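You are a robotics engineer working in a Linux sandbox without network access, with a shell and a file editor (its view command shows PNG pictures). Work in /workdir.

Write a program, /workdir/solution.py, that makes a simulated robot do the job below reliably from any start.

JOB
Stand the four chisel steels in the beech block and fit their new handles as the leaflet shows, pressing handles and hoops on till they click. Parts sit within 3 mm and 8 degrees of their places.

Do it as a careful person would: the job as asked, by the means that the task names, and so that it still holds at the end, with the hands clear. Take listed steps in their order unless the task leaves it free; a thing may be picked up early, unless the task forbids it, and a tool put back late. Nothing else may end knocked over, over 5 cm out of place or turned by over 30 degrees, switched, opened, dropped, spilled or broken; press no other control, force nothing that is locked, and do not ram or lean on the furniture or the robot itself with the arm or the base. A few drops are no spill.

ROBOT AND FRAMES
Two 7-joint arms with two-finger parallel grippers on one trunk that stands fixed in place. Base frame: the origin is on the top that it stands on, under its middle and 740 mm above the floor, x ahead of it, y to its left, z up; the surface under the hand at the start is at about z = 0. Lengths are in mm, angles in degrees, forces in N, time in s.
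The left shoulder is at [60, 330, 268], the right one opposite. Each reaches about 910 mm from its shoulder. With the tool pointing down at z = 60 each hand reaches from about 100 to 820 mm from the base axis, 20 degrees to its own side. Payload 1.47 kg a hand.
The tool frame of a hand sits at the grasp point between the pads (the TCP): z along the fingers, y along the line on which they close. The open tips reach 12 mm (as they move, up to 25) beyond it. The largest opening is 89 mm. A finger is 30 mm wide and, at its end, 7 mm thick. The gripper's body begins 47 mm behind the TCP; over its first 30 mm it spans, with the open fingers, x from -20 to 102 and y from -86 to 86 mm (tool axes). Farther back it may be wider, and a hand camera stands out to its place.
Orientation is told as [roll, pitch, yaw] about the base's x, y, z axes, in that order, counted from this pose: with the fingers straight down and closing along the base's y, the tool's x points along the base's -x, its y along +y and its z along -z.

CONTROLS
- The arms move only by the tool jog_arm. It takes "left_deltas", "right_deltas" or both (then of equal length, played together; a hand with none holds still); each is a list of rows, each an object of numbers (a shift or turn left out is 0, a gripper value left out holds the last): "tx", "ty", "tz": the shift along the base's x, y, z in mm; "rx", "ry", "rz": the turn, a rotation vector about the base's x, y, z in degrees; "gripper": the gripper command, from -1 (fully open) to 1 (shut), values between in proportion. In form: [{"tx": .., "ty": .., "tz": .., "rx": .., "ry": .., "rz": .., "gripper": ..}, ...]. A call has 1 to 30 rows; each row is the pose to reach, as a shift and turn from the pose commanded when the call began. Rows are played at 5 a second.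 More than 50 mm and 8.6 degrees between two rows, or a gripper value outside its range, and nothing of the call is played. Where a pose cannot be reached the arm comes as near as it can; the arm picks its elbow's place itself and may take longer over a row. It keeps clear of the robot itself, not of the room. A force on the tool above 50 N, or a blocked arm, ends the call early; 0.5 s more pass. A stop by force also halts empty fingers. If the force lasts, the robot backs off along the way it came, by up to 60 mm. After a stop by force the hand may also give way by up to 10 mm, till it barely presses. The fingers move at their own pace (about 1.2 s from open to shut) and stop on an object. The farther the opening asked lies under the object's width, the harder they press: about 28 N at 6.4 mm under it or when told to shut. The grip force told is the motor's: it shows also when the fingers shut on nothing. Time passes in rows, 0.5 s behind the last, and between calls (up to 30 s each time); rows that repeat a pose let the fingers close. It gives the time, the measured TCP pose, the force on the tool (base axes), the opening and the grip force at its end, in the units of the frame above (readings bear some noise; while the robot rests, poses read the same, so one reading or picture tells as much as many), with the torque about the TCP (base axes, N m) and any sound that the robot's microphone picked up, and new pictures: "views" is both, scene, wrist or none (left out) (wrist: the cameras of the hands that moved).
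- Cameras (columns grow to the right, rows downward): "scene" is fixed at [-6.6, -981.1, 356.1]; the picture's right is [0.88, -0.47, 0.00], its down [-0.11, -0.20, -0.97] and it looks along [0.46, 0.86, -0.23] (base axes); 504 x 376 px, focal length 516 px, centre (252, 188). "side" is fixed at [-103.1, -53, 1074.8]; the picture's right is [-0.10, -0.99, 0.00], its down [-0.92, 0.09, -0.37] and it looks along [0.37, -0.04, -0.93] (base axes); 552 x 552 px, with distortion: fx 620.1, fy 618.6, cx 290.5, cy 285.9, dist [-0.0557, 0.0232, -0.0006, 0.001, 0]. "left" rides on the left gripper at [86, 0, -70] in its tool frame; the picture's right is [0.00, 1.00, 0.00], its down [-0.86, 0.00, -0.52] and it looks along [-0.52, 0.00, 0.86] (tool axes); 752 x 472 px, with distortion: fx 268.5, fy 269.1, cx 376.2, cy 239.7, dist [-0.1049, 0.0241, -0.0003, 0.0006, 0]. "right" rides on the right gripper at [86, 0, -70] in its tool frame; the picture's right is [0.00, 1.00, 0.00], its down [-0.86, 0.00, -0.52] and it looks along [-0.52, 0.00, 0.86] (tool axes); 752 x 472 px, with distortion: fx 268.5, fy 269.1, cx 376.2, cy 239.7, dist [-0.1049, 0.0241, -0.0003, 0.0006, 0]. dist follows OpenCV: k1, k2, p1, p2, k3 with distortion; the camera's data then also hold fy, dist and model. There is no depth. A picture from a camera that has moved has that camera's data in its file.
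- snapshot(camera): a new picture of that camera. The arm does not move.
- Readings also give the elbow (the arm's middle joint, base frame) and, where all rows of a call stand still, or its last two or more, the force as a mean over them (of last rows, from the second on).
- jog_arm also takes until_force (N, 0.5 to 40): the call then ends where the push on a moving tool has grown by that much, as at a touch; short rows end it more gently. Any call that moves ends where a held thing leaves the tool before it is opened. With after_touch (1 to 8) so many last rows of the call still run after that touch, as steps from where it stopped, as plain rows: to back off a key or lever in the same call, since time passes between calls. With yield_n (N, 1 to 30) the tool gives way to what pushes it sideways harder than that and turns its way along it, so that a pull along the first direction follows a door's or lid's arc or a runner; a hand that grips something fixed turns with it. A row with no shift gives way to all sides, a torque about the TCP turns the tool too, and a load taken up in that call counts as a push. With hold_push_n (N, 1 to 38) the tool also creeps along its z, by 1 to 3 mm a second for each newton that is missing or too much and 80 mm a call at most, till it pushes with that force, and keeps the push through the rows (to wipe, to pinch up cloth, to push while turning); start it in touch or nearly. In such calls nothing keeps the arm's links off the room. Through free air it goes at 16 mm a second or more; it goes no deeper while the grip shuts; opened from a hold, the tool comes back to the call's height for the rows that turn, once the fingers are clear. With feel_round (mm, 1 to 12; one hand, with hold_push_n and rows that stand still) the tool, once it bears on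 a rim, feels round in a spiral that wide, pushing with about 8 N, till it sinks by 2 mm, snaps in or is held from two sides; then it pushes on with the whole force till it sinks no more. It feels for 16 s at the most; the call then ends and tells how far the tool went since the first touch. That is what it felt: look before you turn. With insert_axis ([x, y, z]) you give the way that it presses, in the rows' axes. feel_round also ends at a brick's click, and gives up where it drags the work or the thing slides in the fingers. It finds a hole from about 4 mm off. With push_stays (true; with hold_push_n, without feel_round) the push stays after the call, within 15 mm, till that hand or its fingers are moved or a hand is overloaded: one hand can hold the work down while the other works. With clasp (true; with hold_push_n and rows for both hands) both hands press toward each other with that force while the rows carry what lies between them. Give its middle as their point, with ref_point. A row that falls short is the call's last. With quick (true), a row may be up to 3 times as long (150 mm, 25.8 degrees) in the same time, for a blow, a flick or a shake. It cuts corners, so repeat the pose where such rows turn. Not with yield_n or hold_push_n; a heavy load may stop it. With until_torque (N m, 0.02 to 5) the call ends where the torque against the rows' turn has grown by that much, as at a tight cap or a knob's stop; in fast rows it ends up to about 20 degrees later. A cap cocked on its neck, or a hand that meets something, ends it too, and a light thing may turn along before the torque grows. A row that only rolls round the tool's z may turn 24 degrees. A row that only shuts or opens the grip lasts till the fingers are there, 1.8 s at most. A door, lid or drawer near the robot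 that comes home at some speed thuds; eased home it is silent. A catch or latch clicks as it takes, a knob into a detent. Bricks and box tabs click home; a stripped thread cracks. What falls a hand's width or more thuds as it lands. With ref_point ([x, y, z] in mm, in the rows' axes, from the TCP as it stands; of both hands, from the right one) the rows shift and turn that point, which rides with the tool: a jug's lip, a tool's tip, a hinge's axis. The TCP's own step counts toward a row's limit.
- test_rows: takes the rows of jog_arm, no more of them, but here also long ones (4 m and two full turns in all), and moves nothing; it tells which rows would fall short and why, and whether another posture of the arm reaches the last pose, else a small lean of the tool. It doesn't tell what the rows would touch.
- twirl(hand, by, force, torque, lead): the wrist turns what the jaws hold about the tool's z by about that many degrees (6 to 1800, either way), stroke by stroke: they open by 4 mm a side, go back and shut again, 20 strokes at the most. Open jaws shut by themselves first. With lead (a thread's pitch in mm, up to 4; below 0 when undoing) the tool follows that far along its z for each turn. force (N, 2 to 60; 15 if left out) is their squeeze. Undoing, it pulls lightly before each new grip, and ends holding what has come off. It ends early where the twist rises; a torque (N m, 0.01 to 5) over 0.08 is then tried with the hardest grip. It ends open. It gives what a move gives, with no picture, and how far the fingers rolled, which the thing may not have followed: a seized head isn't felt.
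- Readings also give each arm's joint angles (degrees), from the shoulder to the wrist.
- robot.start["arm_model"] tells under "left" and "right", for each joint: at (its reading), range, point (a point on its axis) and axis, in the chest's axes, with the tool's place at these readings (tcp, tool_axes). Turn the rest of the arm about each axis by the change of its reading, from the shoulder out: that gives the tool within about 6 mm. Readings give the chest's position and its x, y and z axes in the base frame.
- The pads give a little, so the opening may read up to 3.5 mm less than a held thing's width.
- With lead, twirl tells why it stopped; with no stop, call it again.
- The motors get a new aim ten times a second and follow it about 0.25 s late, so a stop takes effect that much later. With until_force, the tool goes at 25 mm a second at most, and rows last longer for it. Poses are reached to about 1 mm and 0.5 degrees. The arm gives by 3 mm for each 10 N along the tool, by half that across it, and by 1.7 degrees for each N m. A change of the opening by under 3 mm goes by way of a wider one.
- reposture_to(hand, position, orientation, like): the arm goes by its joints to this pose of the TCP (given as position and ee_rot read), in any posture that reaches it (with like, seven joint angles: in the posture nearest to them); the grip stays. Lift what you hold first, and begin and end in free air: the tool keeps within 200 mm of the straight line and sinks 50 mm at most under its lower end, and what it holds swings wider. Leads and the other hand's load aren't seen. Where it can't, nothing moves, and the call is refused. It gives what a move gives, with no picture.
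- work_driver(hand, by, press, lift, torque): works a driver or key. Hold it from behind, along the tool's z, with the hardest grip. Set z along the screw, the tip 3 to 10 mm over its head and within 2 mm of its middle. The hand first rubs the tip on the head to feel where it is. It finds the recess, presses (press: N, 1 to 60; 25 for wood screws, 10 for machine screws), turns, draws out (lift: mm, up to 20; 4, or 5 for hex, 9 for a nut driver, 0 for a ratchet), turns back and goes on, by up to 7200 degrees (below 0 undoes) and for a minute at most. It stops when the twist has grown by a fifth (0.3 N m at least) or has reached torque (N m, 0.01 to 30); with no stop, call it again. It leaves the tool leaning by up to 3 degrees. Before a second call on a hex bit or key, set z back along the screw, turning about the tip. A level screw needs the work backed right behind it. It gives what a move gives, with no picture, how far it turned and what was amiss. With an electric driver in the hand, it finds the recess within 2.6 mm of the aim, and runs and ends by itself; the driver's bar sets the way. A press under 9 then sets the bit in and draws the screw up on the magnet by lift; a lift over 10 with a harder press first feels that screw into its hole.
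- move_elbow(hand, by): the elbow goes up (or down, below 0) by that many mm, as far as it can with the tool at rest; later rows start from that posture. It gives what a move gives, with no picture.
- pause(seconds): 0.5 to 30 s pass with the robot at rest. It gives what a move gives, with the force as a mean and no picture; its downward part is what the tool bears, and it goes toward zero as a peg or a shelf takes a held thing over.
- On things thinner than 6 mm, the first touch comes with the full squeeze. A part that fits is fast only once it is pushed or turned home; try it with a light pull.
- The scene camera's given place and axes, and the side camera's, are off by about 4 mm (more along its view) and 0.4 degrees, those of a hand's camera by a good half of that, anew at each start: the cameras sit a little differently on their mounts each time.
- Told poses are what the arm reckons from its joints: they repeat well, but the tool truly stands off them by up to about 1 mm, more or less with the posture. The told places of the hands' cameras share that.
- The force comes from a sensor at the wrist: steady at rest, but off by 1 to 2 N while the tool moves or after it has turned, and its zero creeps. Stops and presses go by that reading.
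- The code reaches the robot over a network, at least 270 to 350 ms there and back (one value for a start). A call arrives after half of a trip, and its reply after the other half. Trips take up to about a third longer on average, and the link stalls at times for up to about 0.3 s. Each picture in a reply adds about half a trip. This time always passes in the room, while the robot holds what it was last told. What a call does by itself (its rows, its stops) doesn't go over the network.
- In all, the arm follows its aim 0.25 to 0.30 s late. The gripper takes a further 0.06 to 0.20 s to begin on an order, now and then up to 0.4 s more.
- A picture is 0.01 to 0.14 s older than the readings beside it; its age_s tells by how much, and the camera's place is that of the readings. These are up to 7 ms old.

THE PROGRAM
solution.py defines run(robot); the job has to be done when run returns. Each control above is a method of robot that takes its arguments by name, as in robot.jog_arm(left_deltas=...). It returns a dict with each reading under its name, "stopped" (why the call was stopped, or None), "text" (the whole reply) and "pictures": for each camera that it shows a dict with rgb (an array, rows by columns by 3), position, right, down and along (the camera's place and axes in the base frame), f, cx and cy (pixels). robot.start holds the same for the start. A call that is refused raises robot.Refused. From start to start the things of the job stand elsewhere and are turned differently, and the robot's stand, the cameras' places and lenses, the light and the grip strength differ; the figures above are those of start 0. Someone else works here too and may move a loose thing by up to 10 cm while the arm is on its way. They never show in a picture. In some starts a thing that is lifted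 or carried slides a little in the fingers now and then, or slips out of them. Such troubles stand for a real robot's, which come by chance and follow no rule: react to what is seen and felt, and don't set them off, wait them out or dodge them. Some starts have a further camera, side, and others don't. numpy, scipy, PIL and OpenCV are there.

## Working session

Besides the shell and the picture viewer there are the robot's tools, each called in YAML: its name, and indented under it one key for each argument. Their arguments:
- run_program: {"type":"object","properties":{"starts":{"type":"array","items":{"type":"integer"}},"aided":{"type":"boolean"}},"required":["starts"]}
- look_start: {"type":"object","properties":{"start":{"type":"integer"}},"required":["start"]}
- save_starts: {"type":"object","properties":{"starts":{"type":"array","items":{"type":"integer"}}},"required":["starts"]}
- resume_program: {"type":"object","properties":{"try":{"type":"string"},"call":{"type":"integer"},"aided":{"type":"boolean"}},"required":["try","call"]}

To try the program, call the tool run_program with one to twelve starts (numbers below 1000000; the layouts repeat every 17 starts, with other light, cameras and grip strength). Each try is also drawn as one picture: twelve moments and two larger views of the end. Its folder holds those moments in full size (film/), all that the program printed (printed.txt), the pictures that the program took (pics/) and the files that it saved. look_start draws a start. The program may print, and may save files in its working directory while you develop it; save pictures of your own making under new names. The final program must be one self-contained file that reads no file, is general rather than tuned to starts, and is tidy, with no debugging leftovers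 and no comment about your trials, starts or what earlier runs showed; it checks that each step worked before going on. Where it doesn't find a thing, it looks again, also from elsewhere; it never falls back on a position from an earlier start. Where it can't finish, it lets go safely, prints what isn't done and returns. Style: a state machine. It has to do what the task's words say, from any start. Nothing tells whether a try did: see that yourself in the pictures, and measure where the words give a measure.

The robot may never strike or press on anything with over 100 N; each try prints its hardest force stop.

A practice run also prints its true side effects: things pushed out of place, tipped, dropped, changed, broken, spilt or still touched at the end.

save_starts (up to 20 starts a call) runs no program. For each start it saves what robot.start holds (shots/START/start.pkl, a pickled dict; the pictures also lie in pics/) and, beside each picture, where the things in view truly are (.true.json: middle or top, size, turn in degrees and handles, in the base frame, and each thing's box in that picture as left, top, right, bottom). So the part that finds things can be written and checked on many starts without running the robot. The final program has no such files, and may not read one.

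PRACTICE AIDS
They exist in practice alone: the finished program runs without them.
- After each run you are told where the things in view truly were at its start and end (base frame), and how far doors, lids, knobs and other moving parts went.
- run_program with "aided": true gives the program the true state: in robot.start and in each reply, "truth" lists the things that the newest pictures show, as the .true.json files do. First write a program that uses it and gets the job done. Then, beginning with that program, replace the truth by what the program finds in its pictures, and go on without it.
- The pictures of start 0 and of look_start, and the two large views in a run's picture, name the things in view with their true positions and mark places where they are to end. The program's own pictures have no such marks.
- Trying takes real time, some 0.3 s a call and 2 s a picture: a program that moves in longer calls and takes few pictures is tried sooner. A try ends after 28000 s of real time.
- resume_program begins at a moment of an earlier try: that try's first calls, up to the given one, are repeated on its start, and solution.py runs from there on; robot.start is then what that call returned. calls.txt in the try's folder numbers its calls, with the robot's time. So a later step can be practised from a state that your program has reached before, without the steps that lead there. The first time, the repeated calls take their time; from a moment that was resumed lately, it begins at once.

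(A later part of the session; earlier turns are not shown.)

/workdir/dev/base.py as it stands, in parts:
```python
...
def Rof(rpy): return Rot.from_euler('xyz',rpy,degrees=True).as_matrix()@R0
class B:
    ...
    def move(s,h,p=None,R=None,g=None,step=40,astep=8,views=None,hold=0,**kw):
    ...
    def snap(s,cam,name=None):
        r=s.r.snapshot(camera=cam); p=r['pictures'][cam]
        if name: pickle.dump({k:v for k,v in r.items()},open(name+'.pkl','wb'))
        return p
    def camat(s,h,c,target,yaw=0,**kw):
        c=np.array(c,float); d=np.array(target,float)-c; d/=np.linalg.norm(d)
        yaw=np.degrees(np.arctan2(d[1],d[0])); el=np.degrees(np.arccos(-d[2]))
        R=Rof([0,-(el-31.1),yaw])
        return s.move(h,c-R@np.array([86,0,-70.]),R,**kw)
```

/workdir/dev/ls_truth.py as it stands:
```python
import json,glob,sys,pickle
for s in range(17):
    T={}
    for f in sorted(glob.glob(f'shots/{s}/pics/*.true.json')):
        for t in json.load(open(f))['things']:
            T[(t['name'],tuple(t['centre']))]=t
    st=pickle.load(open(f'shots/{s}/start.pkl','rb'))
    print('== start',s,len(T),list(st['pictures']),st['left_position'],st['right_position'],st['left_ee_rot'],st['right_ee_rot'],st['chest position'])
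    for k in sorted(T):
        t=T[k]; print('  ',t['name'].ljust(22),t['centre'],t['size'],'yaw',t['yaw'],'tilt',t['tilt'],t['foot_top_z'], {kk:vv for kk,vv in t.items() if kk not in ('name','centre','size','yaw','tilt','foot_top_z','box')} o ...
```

View /tmp/a.png

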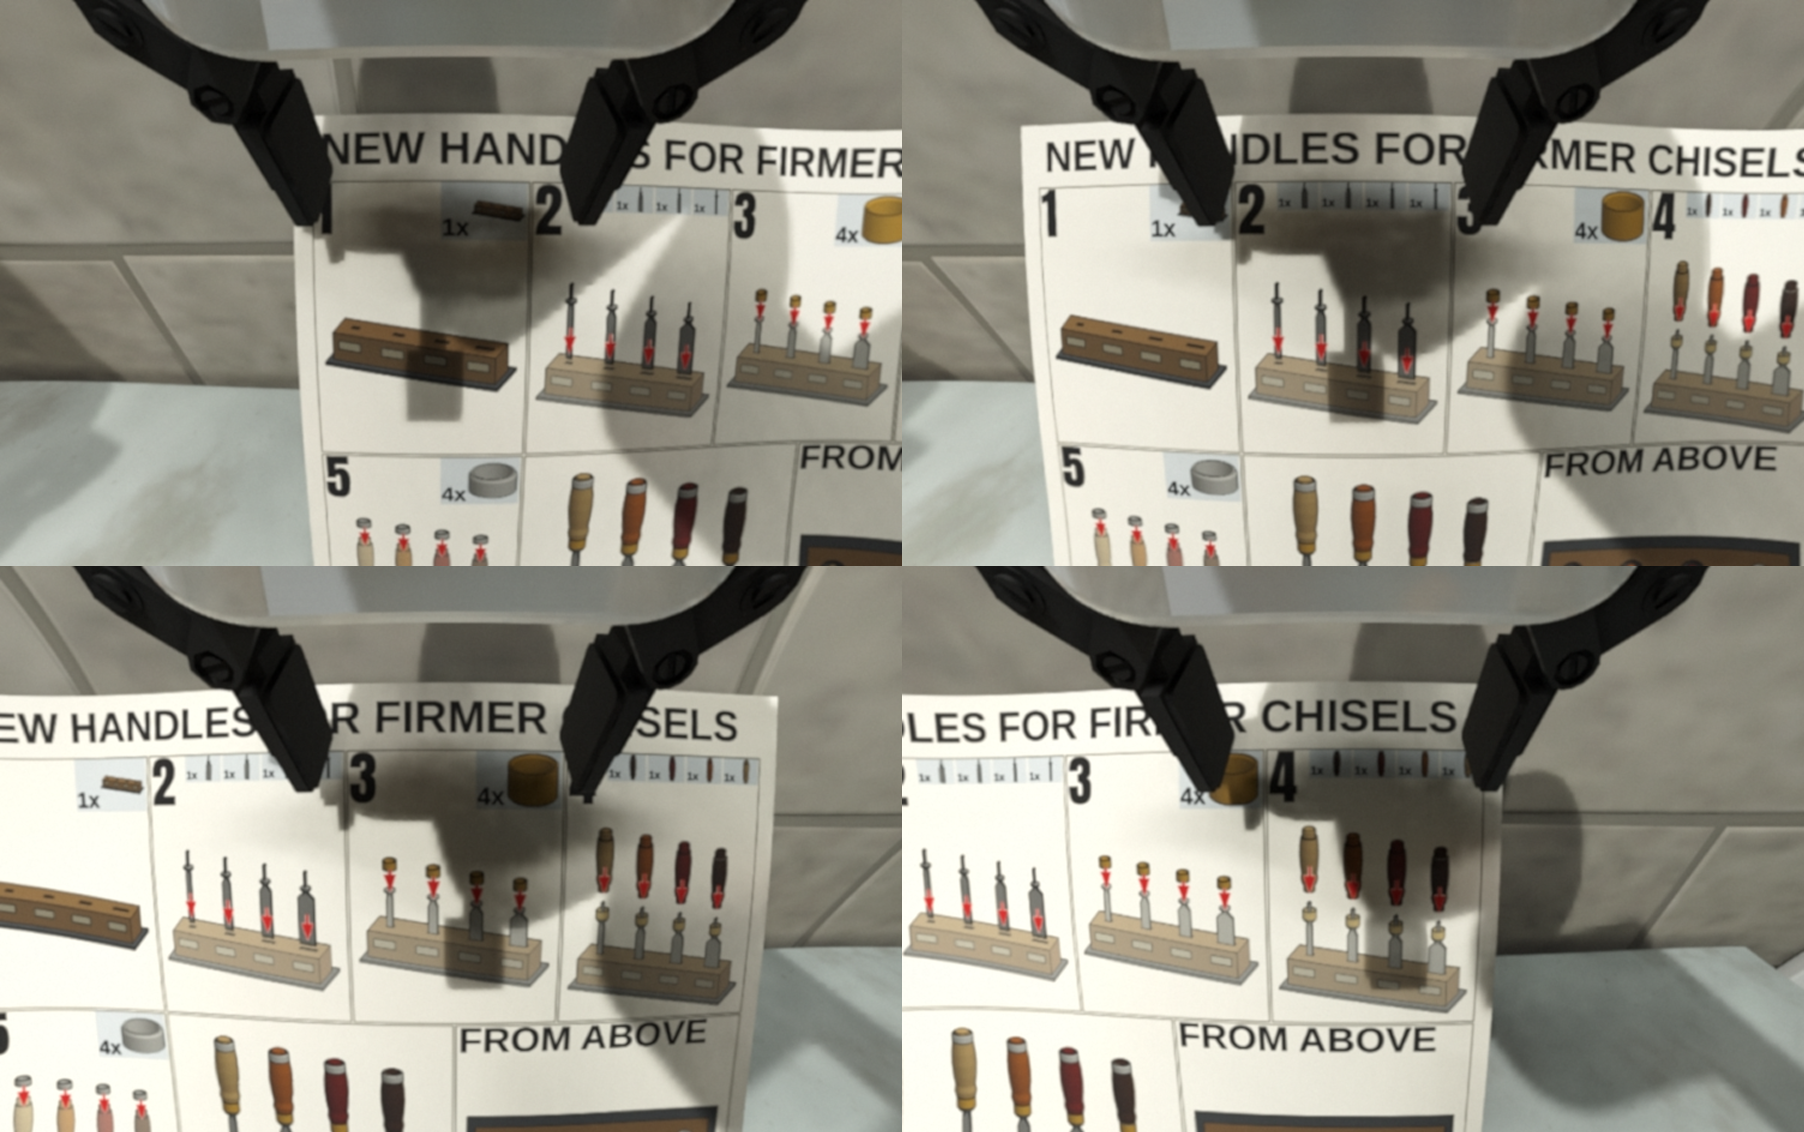

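View /tmp/b.png

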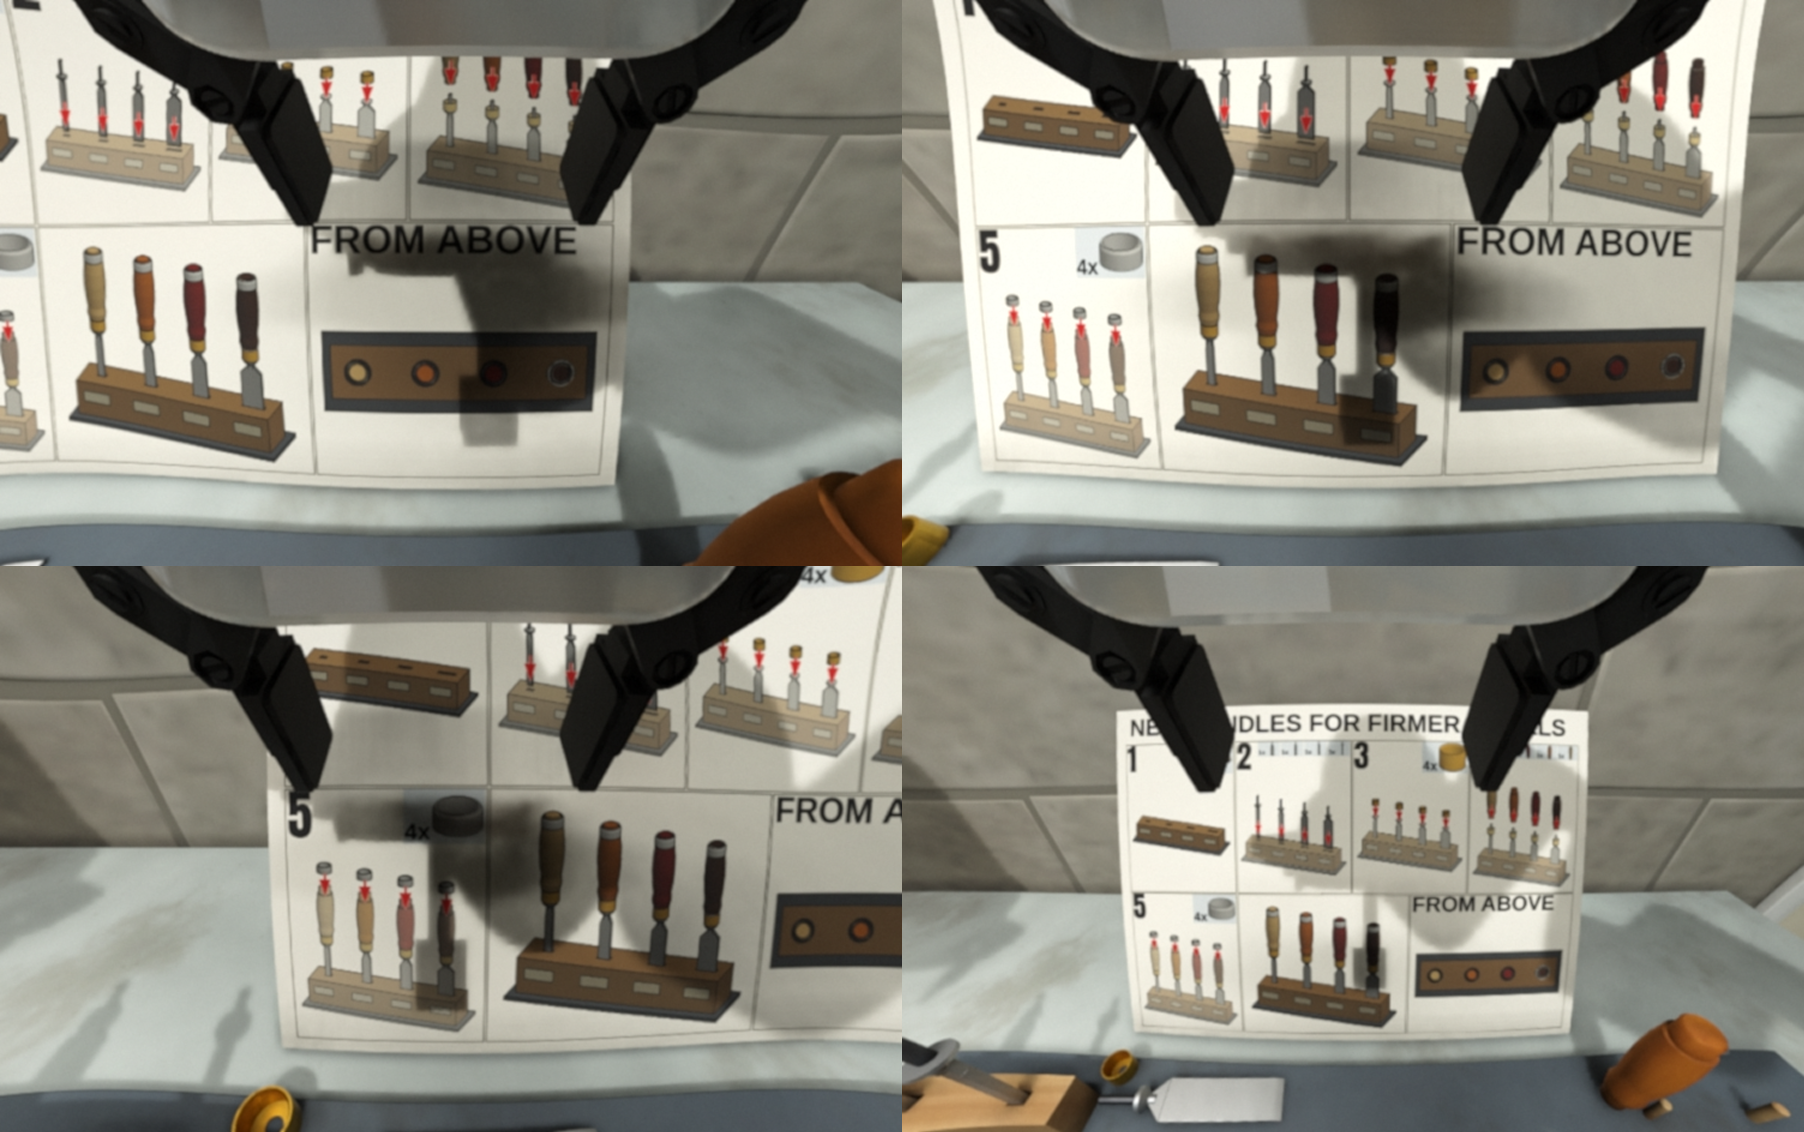

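View /tmp/c.png

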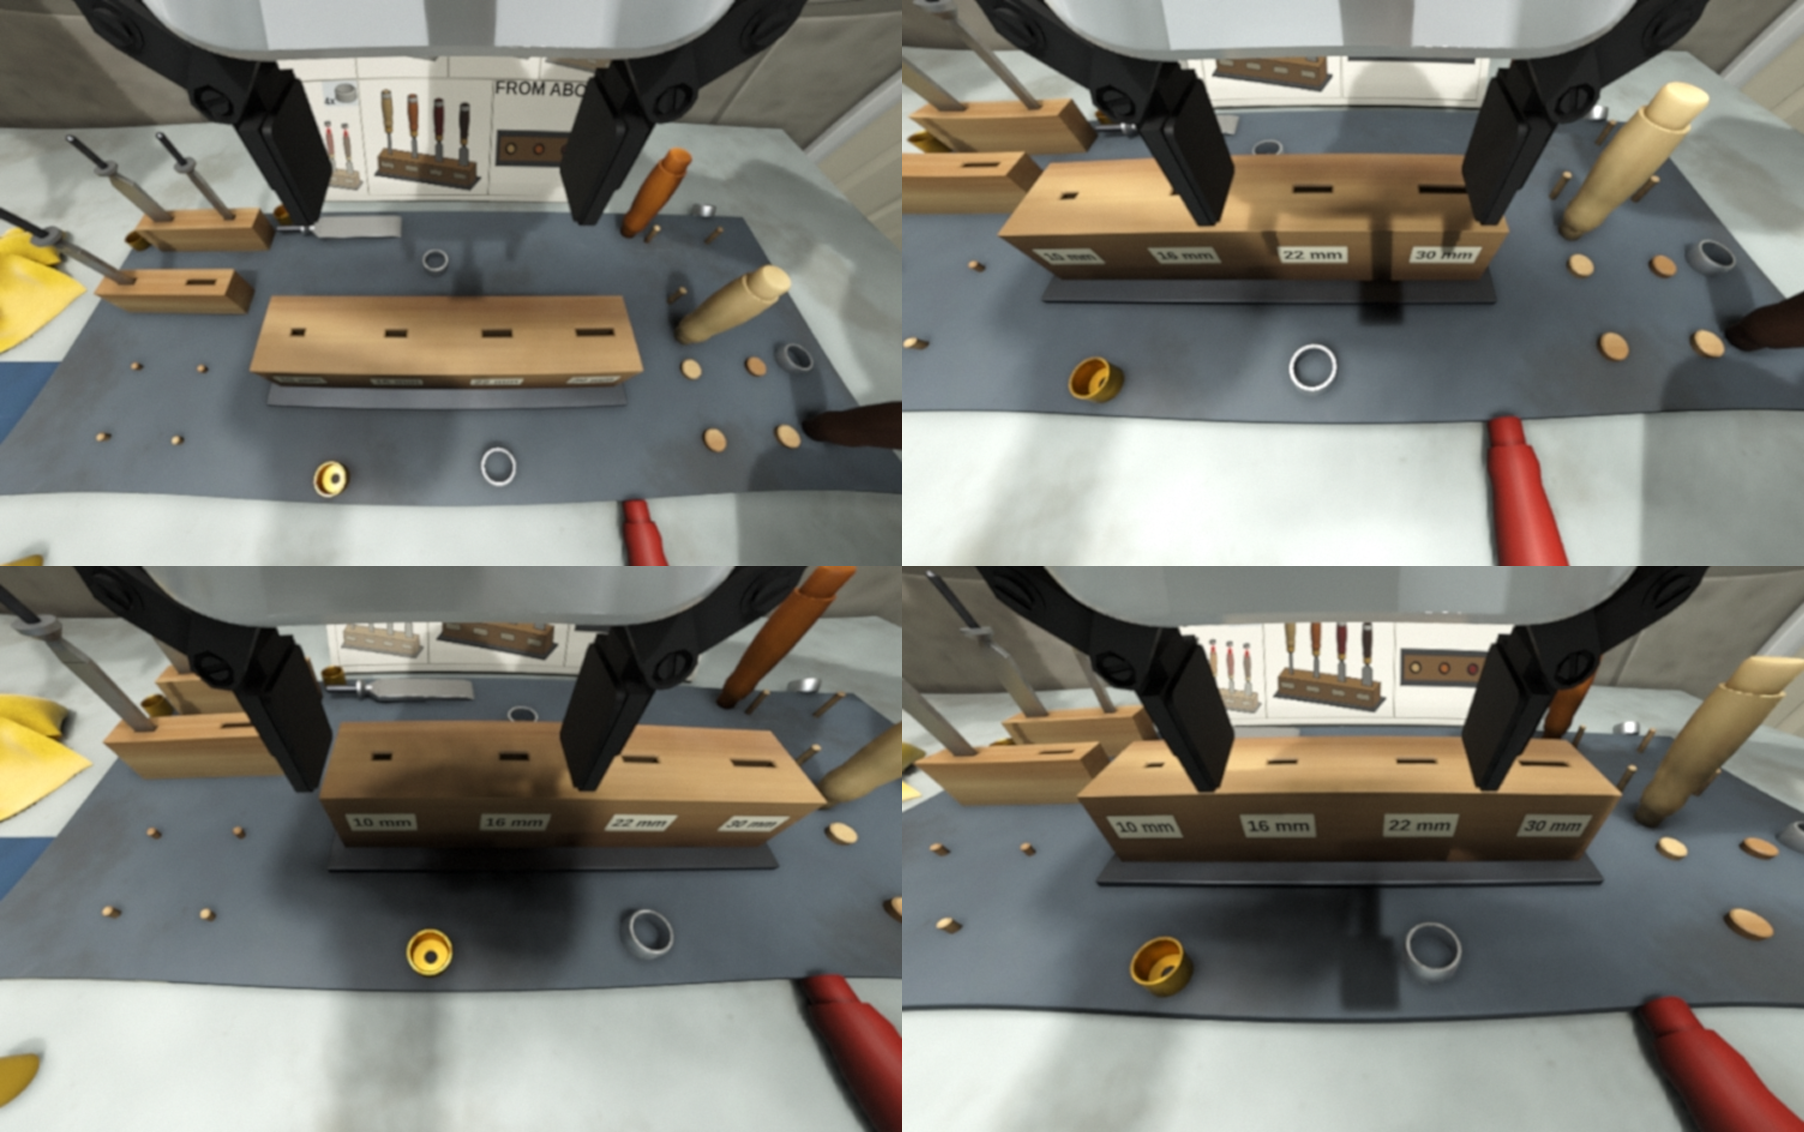

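```bash
cd /workdir; cat dev/base.py > solution.py; cat >> solution.py <<'E'
def G(w): return 1-2*w/89.
def run(robot):
    b=B(robot)
    # finger reach by touching the board
    b.move('right',[330,-330,330])
    b.move('left',[260,160,120])
    for w in (89,70,50,35,28,20,7,0):
        b.move('left',[260,160,48],g=G(w),hold=6)
        b.move('left',[260,160,10],step=4,until_force=3)
        print('W',w,b.last['text'].split('\n')[0:8], b.last['stopped'])
        b.move('left',[260,160,48],views='wrist')
    b.move('left',[260,160,260],g=G(40))
    b.move('left',[389,315,230],views='wrist')
    b.move('left',[389,315,152],views='wrist')
    b.move('left',g=1,hold=6,views='wrist')
    b.move('left',[389,315,260],views='wrist')
    b.move('left',[400,40,260],views='wrist')
    # right camera looks at it from the side
    for z in (250,200,150):
        b.camat('right',[265,-10,z+20],[400,40,z],views='wrist')
    b.move('left',None,Rof([0,0,110]),views='both')
    b.snap('right')
    b.camat('right',[265,-10,240],[400,40,220],views='wrist')
    print(b.last['text'])
    print(robot.test_rows(right_deltas=[dict(tx=600)]))
E
```

```text
(no output)
```

run_program:
  starts: [2]
  aided: true

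```text
start 2: the program ran to its end; ended at 81 s after 39 calls; force stops 1, the hardest at 51 N; side effects: steel medium is still touched; picture: runs/004_start2/film.png
truly, at the start (base frame, mm): narrow chisel steel middle [469.0, 235.0, 88.0], turned -90.0 degrees; brass ferrule middle [423.0, 69.0, 20.0], turned -119.0 degrees; medium chisel steel middle [389.0, 315.0, 88.0], turned -90.0 degrees; brass ferrule middle [462.0, 177.0, 20.0], turned 162.0 degrees; wide chisel steel middle [469.0, 315.0, 88.0], turned -90.0 degrees; brass ferrule middle [562.0, 328.0, 8.0], turned -28.0 degrees; broadest chisel steel middle [506.0, 377.0, 17.0], turned -94.0 degrees; brass ferrule middle [231.0, 63.0, 20.0], turned 144.0 degrees; ash handle middle [458.0, -448.0, 15.0], turned 175.0 degrees; steel hoop middle [414.0, -127.0, 18.0], turned -16.0 degrees; boxwood handle middle [453.0, -257.0, 69.0], turned -126.0 degrees; steel hoop middle [247.0, -43.0, 18.0], turned 125.0 degrees; stained handle middle [565.0, -251.0, 57.0], turned 45.0 degrees; steel hoop middle [523.0, -326.0, 14.0], turned -21.0 degrees; walnut handle middle [375.0, -249.0, 69.0], turned -117.0 degrees; steel hoop middle [208.0, -340.0, 14.0], turned 30.0 degrees
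truly, at the end (base frame, mm): narrow chisel steel middle [469.0, 235.0, 88.0], turned -90.0 degrees; brass ferrule middle [423.0, 69.0, 20.0], turned -119.0 degrees; medium chisel steel middle [410.0, 64.0, 187.0], turned 9.0 degrees; brass ferrule middle [462.0, 177.0, 20.0], turned 162.0 degrees; wide chisel steel middle [469.0, 315.0, 88.0], turned -90.0 degrees; brass ferrule middle [562.0, 328.0, 8.0], turned -28.0 degrees; broadest chisel steel middle [506.0, 377.0, 17.0], turned -94.0 degrees; brass ferrule middle [231.0, 63.0, 20.0], turned 144.0 degrees; ash handle middle [458.0, -448.0, 15.0], turned 175.0 degrees; steel hoop middle [414.0, -127.0, 18.0], turned -16.0 degrees; boxwood handle middle [453.0, -257.0, 69.0], turned -126.0 degrees; steel hoop middle [247.0, -43.0, 18.0], turned 125.0 degrees; stained handle middle [565.0, -251.0, 57.0], turned 45.0 degrees; steel hoop middle [523.0, -326.0, 14.0], turned -21.0 degrees; walnut handle middle [375.0, -249.0, 69.0], turned -117.0 degrees; steel hoop middle [208.0, -340.0, 14.0], turned 30.0 degrees
reaches the last pose from here)', 'right hand would fall short': 'row 1 (row 1: the arm would meet the other arm; short by 481.0 mm and 0.0 degrees; no clear posture reaches the last pose from here)', 'truth': [{'name': 'narrow chisel steel', 'centre': [469.0, 235.0, 88.0], 'size': [19.0, 19.0, 144.0], 'yaw': -90.0, 'tilt': 1, 'foot_top_z': [16.0, 160.0]}, {'name': 'brass ferrule', 'centre': [423.0, 69.0, 20.0], 'size': [23.0, 23.0, 16.0], 'yaw': -119.0, 'tilt': 0, 'foot_top_z': [12.0, 28.0]}, {'name': 'medium chisel steel', 'centre': [410.0, 64.0, 187.0], 'size': [19.0, 19.0, 144.0], 'yaw': 9.0, 'tilt': 7, 'foot_top_z': [114.0, 260.0]}, {'name': 'brass ferrule', 'centre': [462.0, 177.0, 20.0], 'size':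 [23.0, 23.0, 16.0], 'yaw': 162.0, 'tilt': 0, 'foot_top_z': [12.0, 28.0]}, {'name': 'wide chisel steel', 'centre': [469.0, 315.0, 88.0], 'size': [22.0, 19.0, 144.0], 'yaw': -90.0, 'tilt': 1, 'foot_top_z': [16.0, 160.0]}, {'name': 'brass ferrule', 'centre': [562.0, 328.0, 8.0], 'size': [23.0, 23.0, 16.0], 'yaw': -28.0, 'tilt': 0, 'foot_top_z': [0.0, 16.0]}, {'name': 'broadest chisel steel', 'centre': [506.0, 377.0, 17.0], 'size': [30.0, 19.0, 144.0], 'yaw': -94.0, 'tilt': 78, 'foot_top_z': [-9.0, 42.0]}, {'name': 'brass ferrule', 'centre': [231.0, 63.0, 20.0], 'size': [23.0, 23.0, 16.0], 'yaw': 144.0, 'tilt': 0, 'foot_top_z': [12.0, 28.0]}, {'name': 'ash handle', 'centre': [458.0, -448.0, 15.0], 'size': [32.0, 32.0, 114.0], 'yaw': 175.0, 'tilt': 87, 'foot_top_z': [-7.0, 37.0]}, {'name': 'steel hoop', 'centre': [414.0, -127.0, 18.0], 'size': [28.0, 27.0, 12.0], 'yaw': -16.0, 'tilt': 0, 'foot_top_z': [12.0, 25.0]}, {'name': 'boxwood handle', 'centre': [453.0, -257.0, 69.0], 'size': [32.0, 32.0, 114.0], 'yaw': -126.0, 'tilt': 0, 'foot_top_z': [12.0, 127.0]}, {'name': 'steel hoop', 'centre': [247.0, -43.0, 18.0], 'size': [28.0, 27.0, 12.0], 'yaw': 125.0, 'tilt': 0, 'foot_top_z': [12.0, 25.0]}, {'name': 'stained handle', 'centre': [565.0, -251.0, 57.0], 'size': [32.0, 32.0, 114.0], 'yaw': 45.0, 'tilt': 0, 'foot_top_z': [0.0, 115.0]}, {'name': 'steel hoop', 'centre': [523.0, -326.0, 14.0], 'size': [28.0, 27.0, 12.0], 'yaw': -21.0, 'tilt': 41, 'foot_top_z': [-2.0, 30.0]}, {'name': 'walnut handle', 'centre': [375.0, -249.0, 69.0], 'size': [32.0, 32.0, 114.0], 'yaw': -117.0, 'tilt': 0, 'foot_top_z': [12.0, 127.0]}, {'name': 'steel hoop', 'centre': [208.0, -340.0, 14.0], 'size': [28.0, 27.0, 12.0], 'yaw': 30.0, 'tilt': 42, 'foot_top_z': [-3.0, 31.0]}], 'pictures': {}}
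```

save_starts:
  starts: [17,18,19,20,21,22,23,24,25,26,27,28,29,30,31,32,33]

```text
shots/17: start.pkl, pics/000_scene.true.json, pics/000_right.true.json, pics/000_left.true.json, pics/000_side.true.json
shots/18: start.pkl, pics/000_scene.true.json, pics/000_right.true.json, pics/000_left.true.json, pics/000_side.true.json
shots/19: start.pkl, pics/000_scene.true.json, pics/000_right.true.json, pics/000_left.true.json, pics/000_side.true.json
shots/20: start.pkl, pics/000_scene.true.json, pics/000_right.true.json, pics/000_left.true.json, pics/000_side.true.json
shots/21: start.pkl, pics/000_scene.true.json, pics/000_right.true.json, pics/000_left.true.json, pics/000_side.true.json
shots/22: start.pkl, pics/000_scene.true.json, pics/000_right.true.json, pics/000_left.true.json, pics/000_side.true.json
shots/23: start.pkl, pics/000_scene.true.json, pics/000_right.true.json, pics/000_left.true.json, pics/000_side.true.json
shots/24: start.pkl, pics/000_scene.true.json, pics/000_right.true.json, pics/000_left.true.json, pics/000_side.true.json
shots/25: start.pkl, pics/000_scene.true.json, pics/000_right.true.json, pics/000_left.true.json, pics/000_side.true.json
shots/26: start.pkl, pics/000_scene.true.json, pics/000_right.true.json, pics/000_left.true.json, pics/000_side.true.json
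shots/27: start.pkl, pics/000_scene.true.json, pics/000_right.true.json, pics/000_left.true.json, pics/000_side.true.json
shots/28: start.pkl, pics/000_scene.true.json, pics/000_right.true.json, pics/000_left.true.json, pics/000_side.true.json
shots/29: start.pkl, pics/000_scene.true.json, pics/000_right.true.json, pics/000_left.true.json, pics/000_side.true.json
shots/30: start.pkl, pics/000_scene.true.json, pics/000_right.true.json, pics/000_left.true.json, pics/000_side.true.json
shots/31: start.pkl, pics/000_scene.true.json, pics/000_right.true.json, pics/000_left.true.json, pics/000_side.true.json
shots/32: start.pkl, pics/000_scene.true.json, pics/000_right.true.json, pics/000_left.true.json, pics/000_side.true.json
shots/33: start.pkl, pics/000_scene.true.json, pics/000_right.true.json, pics/000_left.true.json, pics/000_side.true.json
```

```bash
cd /workdir; cut -c1-330 runs/004_start2/printed.txt | grep -v truth | head -70; ls -la --time-style=full-iso runs/004_start2 runs/004_start2/pics | grep -v json | cut -c30-; sed -i 's/range(17)/range(17,34)/' dev/ls_truth.py; python3 dev/ls_truth.py | head -36
```

```text
right -> [ 330. -330.  330.] at [329.9, -330.8, 329.7] [0.2, -0.1, 0.1] F [0.0, -0.3, 0.1] w 88.8 0.1 t 2.0 stop None {}
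left -> [260. 160. 120.] at [260.1, 159.4, 119.9] [0.0, 0.0, 0.1] F [0.1, 0.1, -0.5] w 88.8 0.1 t 4.1 stop None {}
left -> [260. 160.  48.] at [259.6, 159.4, 48.1] [0.0, 0.0, 0.1] F [0.0, 0.0, 0.2] w 88.8 0.1 t 6.7 stop None {}
left -> [260. 160.  10.] at [260.2, 159.8, 24.3] [0.0, 0.0, 0.2] F [0.0, 0.1, 0.9] w 88.8 0.1 t 9.2 stop stopped in row 8 (left hand): the force on the tool changed by as much as was asked; the commanded pose now lies on the row's line, as far along as the tool got {}
W 89 ['t: 9.2', 'left_position: [260.2, 159.8, 24.3]', 'left_ee_rot: [0.0, 0.0, 0.2]', 'left_wrist_force: [0.0, 0.1, 0.9]', 'left_wrist_torque: [0.03, 0.01, -0.01]', 'left_gripper_width: 88.8', 'left_grip_force: 0.1', 'left_joint angles: [60.1, -11.7, -23.7, 170.5, -13.2, 20.8, -130.6]'] stopped in row 8 (left hand): the force o
left -> [260. 160.  48.] at [259.5, 160.5, 47.9] [-0.1, 0.0, 0.1] F [-0.2, 0.0, -0.4] w 88.8 0.2 t 10.4 stop None {}
left -> [260. 160.  48.] at [259.8, 160.2, 48.0] [0.0, 0.0, 0.1] F [0.0, 0.0, 0.0] w 70.1 0.1 t 13.3 stop None {}
left -> [260. 160.  10.] at [260.0, 159.5, 30.7] [0.0, 0.0, 0.1] F [0.1, 0.0, 1.0] w 70.1 0.3 t 15.5 stop stopped in row 6 (left hand): the force on the tool changed by as much as was asked; the commanded pose now lies on the row's line, as far along as the tool got {}
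W 70 ['t: 15.5', 'left_position: [260.0, 159.5, 30.7]', 'left_ee_rot: [0.0, 0.0, 0.1]', 'left_wrist_force: [0.1, 0.0, 1.0]', 'left_wrist_torque: [-0.01, 0.01, -0.01]', 'left_gripper_width: 70.1', 'left_grip_force: 0.3', 'left_joint angles: [59.5, -13.7, -23.2, 170.4, -13.9, 22.8, -130.2]'] stopped in row 6 (left hand): the force
left -> [260. 160.  48.] at [259.5, 160.6, 48.5] [-0.1, 0.0, 0.2] F [0.0, 0.0, 0.0] w 70.1 0.1 t 16.6 stop None {}
left -> [260. 160.  48.] at [259.6, 160.5, 48.3] [0.0, 0.0, 0.1] F [0.1, 0.3, -0.1] w 49.9 0.0 t 19.6 stop None {}
left -> [260. 160.  10.] at [260.2, 160.3, 35.1] [0.0, 0.0, 0.1] F [0.0, -0.2, 0.8] w 49.9 0.1 t 21.7 stop stopped in row 6 (left hand): the force on the tool changed by as much as was asked; the commanded pose now lies on the row's line, as far along as the tool got {}
W 50 ['t: 21.7', 'left_position: [260.2, 160.3, 35.1]', 'left_ee_rot: [0.0, 0.0, 0.1]', 'left_wrist_force: [0.0, -0.2, 0.8]', 'left_wrist_torque: [0.01, -0.02, -0.01]', 'left_gripper_width: 49.9', 'left_grip_force: 0.1', 'left_joint angles: [59.1, -15.1, -23.0, 170.4, -14.3, 24.2, -130.0]'] stopped in row 6 (left hand): the forc
left -> [260. 160.  48.] at [259.5, 160.7, 47.2] [0.0, 0.0, 0.1] F [-0.1, -0.1, 0.0] w 49.9 0.1 t 22.9 stop None {}
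left -> [260. 160.  48.] at [259.8, 160.4, 47.6] [0.0, 0.0, 0.1] F [0.3, -0.2, 0.2] w 34.8 0.1 t 25.6 stop None {}
left -> [260. 160.  10.] at [260.2, 160.2, 36.5] [0.0, 0.0, 0.1] F [-0.2, 0.1, 1.0] w 34.8 0.0 t 27.5 stop stopped in row 5 (left hand): the force on the tool changed by as much as was asked; the commanded pose now lies on the row's line, as far along as the tool got {}
W 35 ['t: 27.5', 'left_position: [260.2, 160.2, 36.5]', 'left_ee_rot: [0.0, 0.0, 0.1]', 'left_wrist_force: [-0.2, 0.1, 1.0]', 'left_wrist_torque: [-0.02, -0.04, -0.01]', 'left_gripper_width: 34.8', 'left_grip_force: 0.0', 'left_joint angles: [58.9, -15.6, -22.8, 170.4, -14.4, 24.7, -129.9]'] stopped in row 5 (left hand): the for
left -> [260. 160.  48.] at [259.5, 160.1, 48.3] [-0.1, 0.0, 0.1] F [-0.6, 0.1, 0.1] w 34.8 0.1 t 28.6 stop None {}
left -> [260. 160.  48.] at [259.6, 159.5, 47.9] [0.0, 0.0, 0.1] F [-0.4, 0.0, 0.1] w 28.1 0.1 t 31.5 stop None {}
left -> [260. 160.  10.] at [259.1, 160.1, 37.0] [0.0, 0.0, 0.1] F [-0.1, 0.0, 1.2] w 28.1 0.0 t 33.4 stop stopped in row 5 (left hand): the force on the tool changed by as much as was asked; the commanded pose now lies on the row's line, as far along as the tool got {}
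W 28 ['t: 33.4', 'left_position: [259.1, 160.1, 37.0]', 'left_ee_rot: [0.0, 0.0, 0.1]', 'left_wrist_force: [-0.1, 0.0, 1.2]', 'left_wrist_torque: [0.01, 0.0, -0.02]', 'left_gripper_width: 28.1', 'left_grip_force: 0.0', 'left_joint angles: [58.9, -15.9, -22.6, 170.5, -14.4, 24.9, -129.7]'] stopped in row 5 (left hand): the force 
left -> [260. 160.  48.] at [260.3, 159.2, 48.0] [-0.1, 0.0, 0.1] F [0.1, 0.0, 0.0] w 28.1 0.0 t 34.5 stop None {}
left -> [260. 160.  48.] at [260.3, 159.2, 47.8] [0.0, 0.0, 0.1] F [0.0, 0.1, 0.1] w 19.9 0.0 t 37.4 stop None {}
left -> [260. 160.  10.] at [260.5, 159.3, 37.4] [0.0, 0.0, 0.1] F [0.0, 0.3, 0.6] w 19.9 0.1 t 39.3 stop stopped in row 5 (left hand): the force on the tool changed by as much as was asked; the commanded pose now lies on the row's line, as far along as the tool got {}
W 20 ['t: 39.3', 'left_position: [260.5, 159.3, 37.4]', 'left_ee_rot: [0.0, 0.0, 0.1]', 'left_wrist_force: [0.0, 0.3, 0.6]', 'left_wrist_torque: [-0.05, 0.01, 0.0]', 'left_gripper_width: 19.9', 'left_grip_force: 0.1', 'left_joint angles: [58.9, -15.6, -22.6, 170.2, -14.2, 24.9, -129.9]'] stopped in row 5 (left hand): the force o
left -> [260. 160.  48.] at [259.7, 159.9, 48.1] [-0.1, 0.0, 0.1] F [0.1, 0.0, 0.1] w 19.9 0.2 t 40.5 stop None {}
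left -> [260. 160.  48.] at [260.0, 160.2, 47.9] [0.0, 0.0, 0.1] F [0.1, 0.1, 0.0] w 7.9 0.0 t 43.4 stop None {}
left -> [260. 160.  10.] at [259.7, 160.3, 36.9] [0.0, 0.1, 0.1] F [0.0, 0.0, 0.0] w 0.0 0.1 t 45.4 stop stopped in row 5 (left hand): the force on the tool changed by as much as was asked; the commanded pose now lies on the row's line, as far along as the tool got {}
W 7 ['t: 45.4', 'left_position: [259.7, 160.3, 36.9]', 'left_ee_rot: [0.0, 0.1, 0.1]', 'left_wrist_force: [0.0, 0.0, 0.0]', 'left_wrist_torque: [-0.01, -0.01, 0.0]', 'left_gripper_width: 0.0', 'left_grip_force: 0.1', 'left_joint angles: [58.8, -15.6, -22.6, 170.4, -14.2, 24.8, -130.0]'] stopped in row 5 (left hand): the force on
left -> [260. 160.  48.] at [260.1, 160.3, 48.3] [0.0, 0.1, 0.1] F [-0.1, 0.1, -0.2] w 6.5 0.1 t 46.5 stop None {}
left -> [260. 160.  48.] at [260.2, 160.2, 48.3] [0.0, 0.1, 0.1] F [0.0, 0.1, 0.0] w 0.0 18.1 t 49.5 stop None {}
left -> [260. 160.  10.] at [260.6, 160.0, 36.4] [0.1, 0.1, 0.1] F [-0.2, -0.1, 0.5] w 0.0 16.5 t 51.5 stop stopped in row 5 (left hand): the force on the tool changed by as much as was asked; the commanded pose now lies on the row's line, as far along as the tool got {}
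W 0 ['t: 51.5', 'left_position: [260.6, 160.0, 36.4]', 'left_ee_rot: [0.1, 0.1, 0.1]', 'left_wrist_force: [-0.2, -0.1, 0.5]', 'left_wrist_torque: [0.01, -0.03, 0.01]', 'left_gripper_width: 0.0', 'left_grip_force: 16.5', 'left_joint angles: [58.8, -15.3, -22.6, 170.2, -14.0, 24.8, -130.1]'] stopped in row 5 (left hand): the force
left -> [260. 160.  48.] at [259.4, 159.7, 48.1] [0.0, 0.1, 0.1] F [0.0, 0.1, 0.3] w 0.0 17.8 t 52.7 stop None {}
left -> [260. 160. 260.] at [259.1, 160.7, 259.6] [-0.1, 0.1, 0.1] F [0.4, 0.1, -0.2] w 40.1 0.0 t 55.0 stop None {}
left -> [389. 315. 230.] at [388.3, 315.5, 229.7] [0.0, 0.2, 0.1] F [-0.2, -0.2, -0.2] w 40.1 0.0 t 57.3 stop None {}
left -> [389. 315. 152.] at [388.2, 315.4, 151.5] [0.1, 0.3, 0.1] F [-0.4, 0.3, -0.2] w 40.1 0.0 t 58.9 stop None {}
left -> [389. 315. 152.] at [389.1, 315.3, 153.0] [0.0, 0.0, 0.1] F [-0.1, -0.2, 2.9] w 6.7 22.0 t 62.2 stop None {}
left -> [389. 315. 260.] at [388.1, 314.7, 259.6] [0.0, 0.1, 0.0] F [0.2, 0.0, -1.1] w 6.7 22.2 t 63.9 stop None {}
left -> [400.  40. 260.] at [398.8, 41.5, 259.2] [0.0, 0.1, 0.1] F [-0.3, 0.1, -0.5] w 6.7 22.2 t 67.2 stop None {}
right -> [366.8  27.7 292.8] at [370.2, 10.7, 291.1] [8.0, -50.0, 16.7] F [-1.5, -0.5, -0.7] w 88.8 0.1 t 70.6 stop stopped in row 10 (left hand): the force on the tool passed its limit at 51 N (the readings are from after the stop) (hand on the other arm); the commanded pose is now the measured one {}
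right -> [366.8  27.7 242.8] at [366.1, 26.4, 242.3] [0.8, -50.6, 19.8] F [0.1, 1.6, -3.8] w 88.8 0.1 t 72.2 stop None {}
right -> [366.8  27.7 192.8] at [368.9, 26.3, 194.6] [-2.0, -51.3, 20.6] F [-0.7, 1.0, -0.7] w 88.8 0.2 t 73.7 stop None {}
left -> [400.  40. 260.] at [404.7, 60.2, 252.6] [-5.6, -2.6, 104.3] F [-0.2, 0.5, -0.8] w 6.7 21.3 t 78.4 stop None {}
right -> [366.8  27.7 262.8] at [369.1, 26.2, 264.1] [-2.0, -51.2, 20.6] F [-0.6, 0.7, -0.7] w 88.8 0.0 t 80.7 stop None {}
t: 80.7
left_position: [405.3, 58.8, 252.1]
left_ee_rot: [-5.6, -2.6, 104.3]
left_wrist_force: [-0.1, 0.3, -0.9]
left_wrist_torque: [-0.19, 0.04, 0.02]
left_gripper_width: 6.7
left_grip_force: 21.9
left_joint angles: [52.5, -7.7, -10.8, 121.5, -8.3, 65.2, -30.7]
left_elbow: [75.0, 326.0, 564.9]
right_position: [369.1, 26.2, 264.1]
right_ee_rot: [-2.0, -51.2, 20.6]
right_wrist_force: [-0.6, 0.7, -0.7]
right_wrist_torque: [-0.01, -0.16, -0.12]
right_gripper_width: 88.8
right_grip_force: 0.0
right_joint angles: [38.4, -20.8, 15.5, 146.1, -67.1, 24.7, -88.7]
right_elbow: [6.9, -354.0, 560.1]
right joints allow a turn about the tool's z of: [360.0, -90.0]
chest position: [-0.1, -0.1, 268.0]
chest axes: [[1.0, 0.0, 0.0], [0.0, 1.0, 0.0], [0.0, 0.0, 1.0]]
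stops so far: 1, the hardest at 51 N
{'stopped': None, 'text': 'right hand would fall short: row 1 (row 1: the arm would meet the other arm; short by 481.0 mm and 0.0 degrees; no clear posture reaches the last pose from here)', 'right hand would fall short': 'row 1 (row 1: the arm would meet the other arm; short by 481.0 mm and 0.0 degrees; no clear posture reaches


096 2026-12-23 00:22:36.181172370 +0000 .
096 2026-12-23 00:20:22.809166745 +0000 ..
692 1970-01-01 00:00:00.000000000 +0000 calls.txt
096 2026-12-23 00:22:36.165172370 +0000 film
019 1970-01-01 00:00:00.000000000 +0000 film.png
096 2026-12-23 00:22:14.039973003 +0000 pics
793 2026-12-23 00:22:14.997198847 +0000 printed.txt
213 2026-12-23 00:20:22.814720538 +0000 solution.py



96 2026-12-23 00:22:14.039973003 +0000 .
96 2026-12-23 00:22:36.181172370 +0000 ..
62 1970-01-01 00:00:00.000000000 +0000 000_left.png
84 1970-01-01 00:00:00.000000000 +0000 000_right.png
38 1970-01-01 00:00:00.000000000 +0000 000_scene.png
43 1970-01-01 00:00:00.000000000 +0000 000_side.png
33 1970-01-01 00:00:00.000000000 +0000 006_left.png
46 1970-01-01 00:00:00.000000000 +0000 010_left.png
89 1970-01-01 00:00:00.000000000 +0000 014_left.png
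81 1970-01-01 00:00:00.000000000 +0000 018_left.png
70 1970-01-01 00:00:00.000000000 +0000 022_left.png
46 1970-01-01 00:00:00.000000000 +0000 026_left.png
40 1970-01-01 00:00:00.000000000 +0000 030_left.png
37 1970-01-01 00:00:00.000000000 +0000 034_left.png
52 1970-01-01 00:00:00.000000000 +0000 037_left.png
81 1970-01-01 00:00:00.000000000 +0000 038_left.png
12 1970-01-01 00:00:00.000000000 +0000 039_left.png
37 1970-01-01 00:00:00.000000000 +0000 041_left.png
44 1970-01-01 00:00:00.000000000 +0000 042_left.png
93 1970-01-01 00:00:00.000000000 +0000 044_right.png
56 1970-01-01 00:00:00.000000000 +0000 045_right.png
63 1970-01-01 00:00:00.000000000 +0000 046_right.png
37 1970-01-01 00:00:00.000000000 +0000 048_left.png
16 1970-01-01 00:00:00.000000000 +0000 048_scene.png
73 1970-01-01 00:00:00.000000000 +0000 049_right.png
50 1970-01-01 00:00:00.000000000 +0000 050_right.png
== start 17 16 ['scene', 'right', 'left', 'side'] [373.9, 116.7, 356.4] [399.4, -233.8, 328.7] [0.0, 0.0, 0.0] [-0.1, 0.0, 0.0] [0.0, 0.1, 268.0]
   ash handle             [351.0, -335.0, 69.0] [32.0, 32.0, 114.0] yaw -56.0 tilt 0 [12.0, 127.0] 
   boxwood handle         [482.0, -314.0, 69.0] [32.0, 32.0, 114.0] yaw 111.0 tilt 0 [12.0, 127.0] 
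   brass ferrule          [166.0, 217.0, 8.0] [23.0, 23.0, 16.0] yaw -59.0 tilt 0 [0.0, 16.0] 
   brass ferrule          [233.0, -12.0, 20.0] [23.0, 23.0, 16.0] yaw -133.0 tilt 0 [12.0, 28.0] 
   brass ferrule          [468.0, 275.0, 20.0] [23.0, 23.0, 16.0] yaw -151.0 tilt 0 [12.0, 28.0] 
   brass ferrule          [503.0, 96.0, 20.0] [23.0, 23.0, 16.0] yaw 45.0 tilt 0 [12.0, 28.0] 
   broadest chisel steel  [483.0, 26.0, 19.0] [30.0, 19.0, 144.0] yaw -176.0 tilt 86 [4.0, 33.0] 
   medium chisel steel    [389.0, 215.0, 88.0] [19.0, 19.0, 144.0] yaw -90.0 tilt 1 [16.0, 160.0] 
   narrow chisel steel    [469.0, 135.0, 88.0] [19.0, 19.0, 144.0] yaw -90.0 tilt 1 [16.0, 160.0] 
   stained handle         [158.0, -248.0, 15.0] [32.0, 32.0, 114.0] yaw -92.0 tilt 88 [-10.0, 39.0] 
   steel hoop             [243.0, -140.0, 18.0] [28.0, 27.0, 12.0] yaw 48.0 tilt 0 [12.0, 25.0] 
   steel hoop             [323.0, -442.0, 18.0] [28.0, 27.0, 12.0] yaw -139.0 tilt 0 [12.0, 25.0] 
   steel hoop             [434.0, -87.0, 18.0] [28.0, 27.0, 12.0] yaw -14.0 tilt 0 [12.0, 25.0] 
   steel hoop             [523.0, -434.0, 14.0] [28.0, 27.0, 12.0] yaw -63.0 tilt 40 [-3.0, 30.0] 
   walnut handle          [259.0, -429.0, 69.0] [32.0, 32.0, 114.0] yaw 76.0 tilt 0 [12.0, 127.0] 
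   wide chisel steel      [469.0, 215.0, 88.0] [22.0, 19.0, 144.0] yaw -90.0 tilt 1 [16.0, 160.0] 
== start 18 16 ['scene', 'right', 'left', 'side'] [362.1, 287.5, 348.6] [503.4, -71.2, 345.0] [-0.2, 0.0, 0.0] [0.0, 0.0, 0.1] [0.1, 0.0, 268.2]
   ash handle             [123.0, -9.0, 57.0] [32.0, 32.0, 114.0] yaw 42.0 tilt 0 [0.0, 115.0] 
   boxwood handle         [515.0, -101.0, 57.0] [32.0, 32.0, 114.0] yaw 74.0 tilt 0 [0.0, 115.0] 
   brass ferrule          [200.0, 133.0, 20.0] [23.0, 23.0, 16.0] yaw 142.0 tilt 0 [12.0, 28.0] 
   brass ferrule          [314.0, 557.0, 8.0] [23.0, 23.0, 16.0] yaw -158.0 tilt 0 [0.0, 16.0] 
   brass ferrule          [379.0, 509.0, 20.0] [23.0, 23.0, 16.0] yaw -171.0 tilt 0 [12.0, 28.0] 
   brass ferrule          [397.0, 153.0, 20.0] [23.0, 23.0, 16.0] yaw 154.0 tilt 0 [12.0, 28.0] 
   broadest chisel steel  [458.0, 86.0, 19.0] [30.0, 19.0, 144.0] yaw -175.0 tilt 86 [4.0, 33.0] 
   medium chisel steel    [339.0, 465.0, 88.0] [19.0, 19.0, 144.0] yaw -90.0 tilt 1 [16.0, 160.0] 
   narrow chisel steel    [419.0, 385.0, 88.0] [19.0, 19.0, 144.0] yaw -90.0 tilt 1 [16.0, 160.0] 
   stained handle         [459.0, -139.0, 69.0] [32.0, 32.0, 114.0] yaw -158.0 tilt 0 [12.0, 127.0] 
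   steel hoop             [90.0, -209.0, 6.0] [28.0, 27.0, 12.0] yaw 66.0 tilt 0 [0.0, 13.0] 
   steel hoop             [172.0, 219.0, 18.0] [28.0, 27.0, 12.0] yaw -173.0 tilt 0 [12.0, 25.0] 
   steel hoop             [364.0, 84.0, 18.0] [28.0, 27.0, 12.0] yaw -26.0 tilt 0 [12.0, 25.0] 
   steel hoop             [410.0, 57.0, 18.0] [28.0, 27.0, 12.0] yaw 85.0 tilt 0 [12.0, 25.0] 
   walnut handle          [382.0, -140.0, 69.0] [32.0, 32.0, 114.0] yaw 137.0 tilt 0 [12.0, 127.0] 
   wide chisel steel      [419.0, 465.0, 88.0] [22.0, 19.0, 144.0] yaw -90.0 tilt 1 [16.0, 160.0] 
== start 19 16 ['scene', 'right', 'left', 'side'] [366.2, 137.4, 310.6] [445.9, -126.6, 272.8] [-0.1, 0.0, -0.1] [0.0, -0.2, -0.1] [-0.0, -0.1, 268.1]
   ash handle             [458.0, -448.0, 15.0] [32.0, 32.0, 114.0] yaw 175.0 tilt 87 [-7.0, 37.0] Traceback (most recent call last):
  File "/workdir/dev/ls_truth.py", line 10, in <module>
    t=T[k]; print('  ',t['name'].ljust(22),t['centre'],t['size'],'yaw',t['yaw'],'tilt',t['tilt'],t['foot_top_z'], {kk:vv for kk,vv in t.items() if kk not in ('name','centre','size','yaw','tilt','foot_top_z','box')} or '')
            ~~~~~^^^^^^^^^^^^^^^^^^^^^^^^^^^^^^^^^^^^^^^^^^^^^^^^^^^^^^^^^^^^^^^^^^^^^^^^^^^^^^^^^^^^^^^^^^^^^^^^^^^^^^^^^^^^^^^^^^^^^^^^^^^^^^^^^^^^^^^^^^^^^^^^^^^^^^^^^^^^^^^^^^^^^^^^^^^^^^^^^^^^^^^^^^^^^^^^^^^^^^^^^^^^
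BrokenPipeError: [Errno 32] Broken pipe
```

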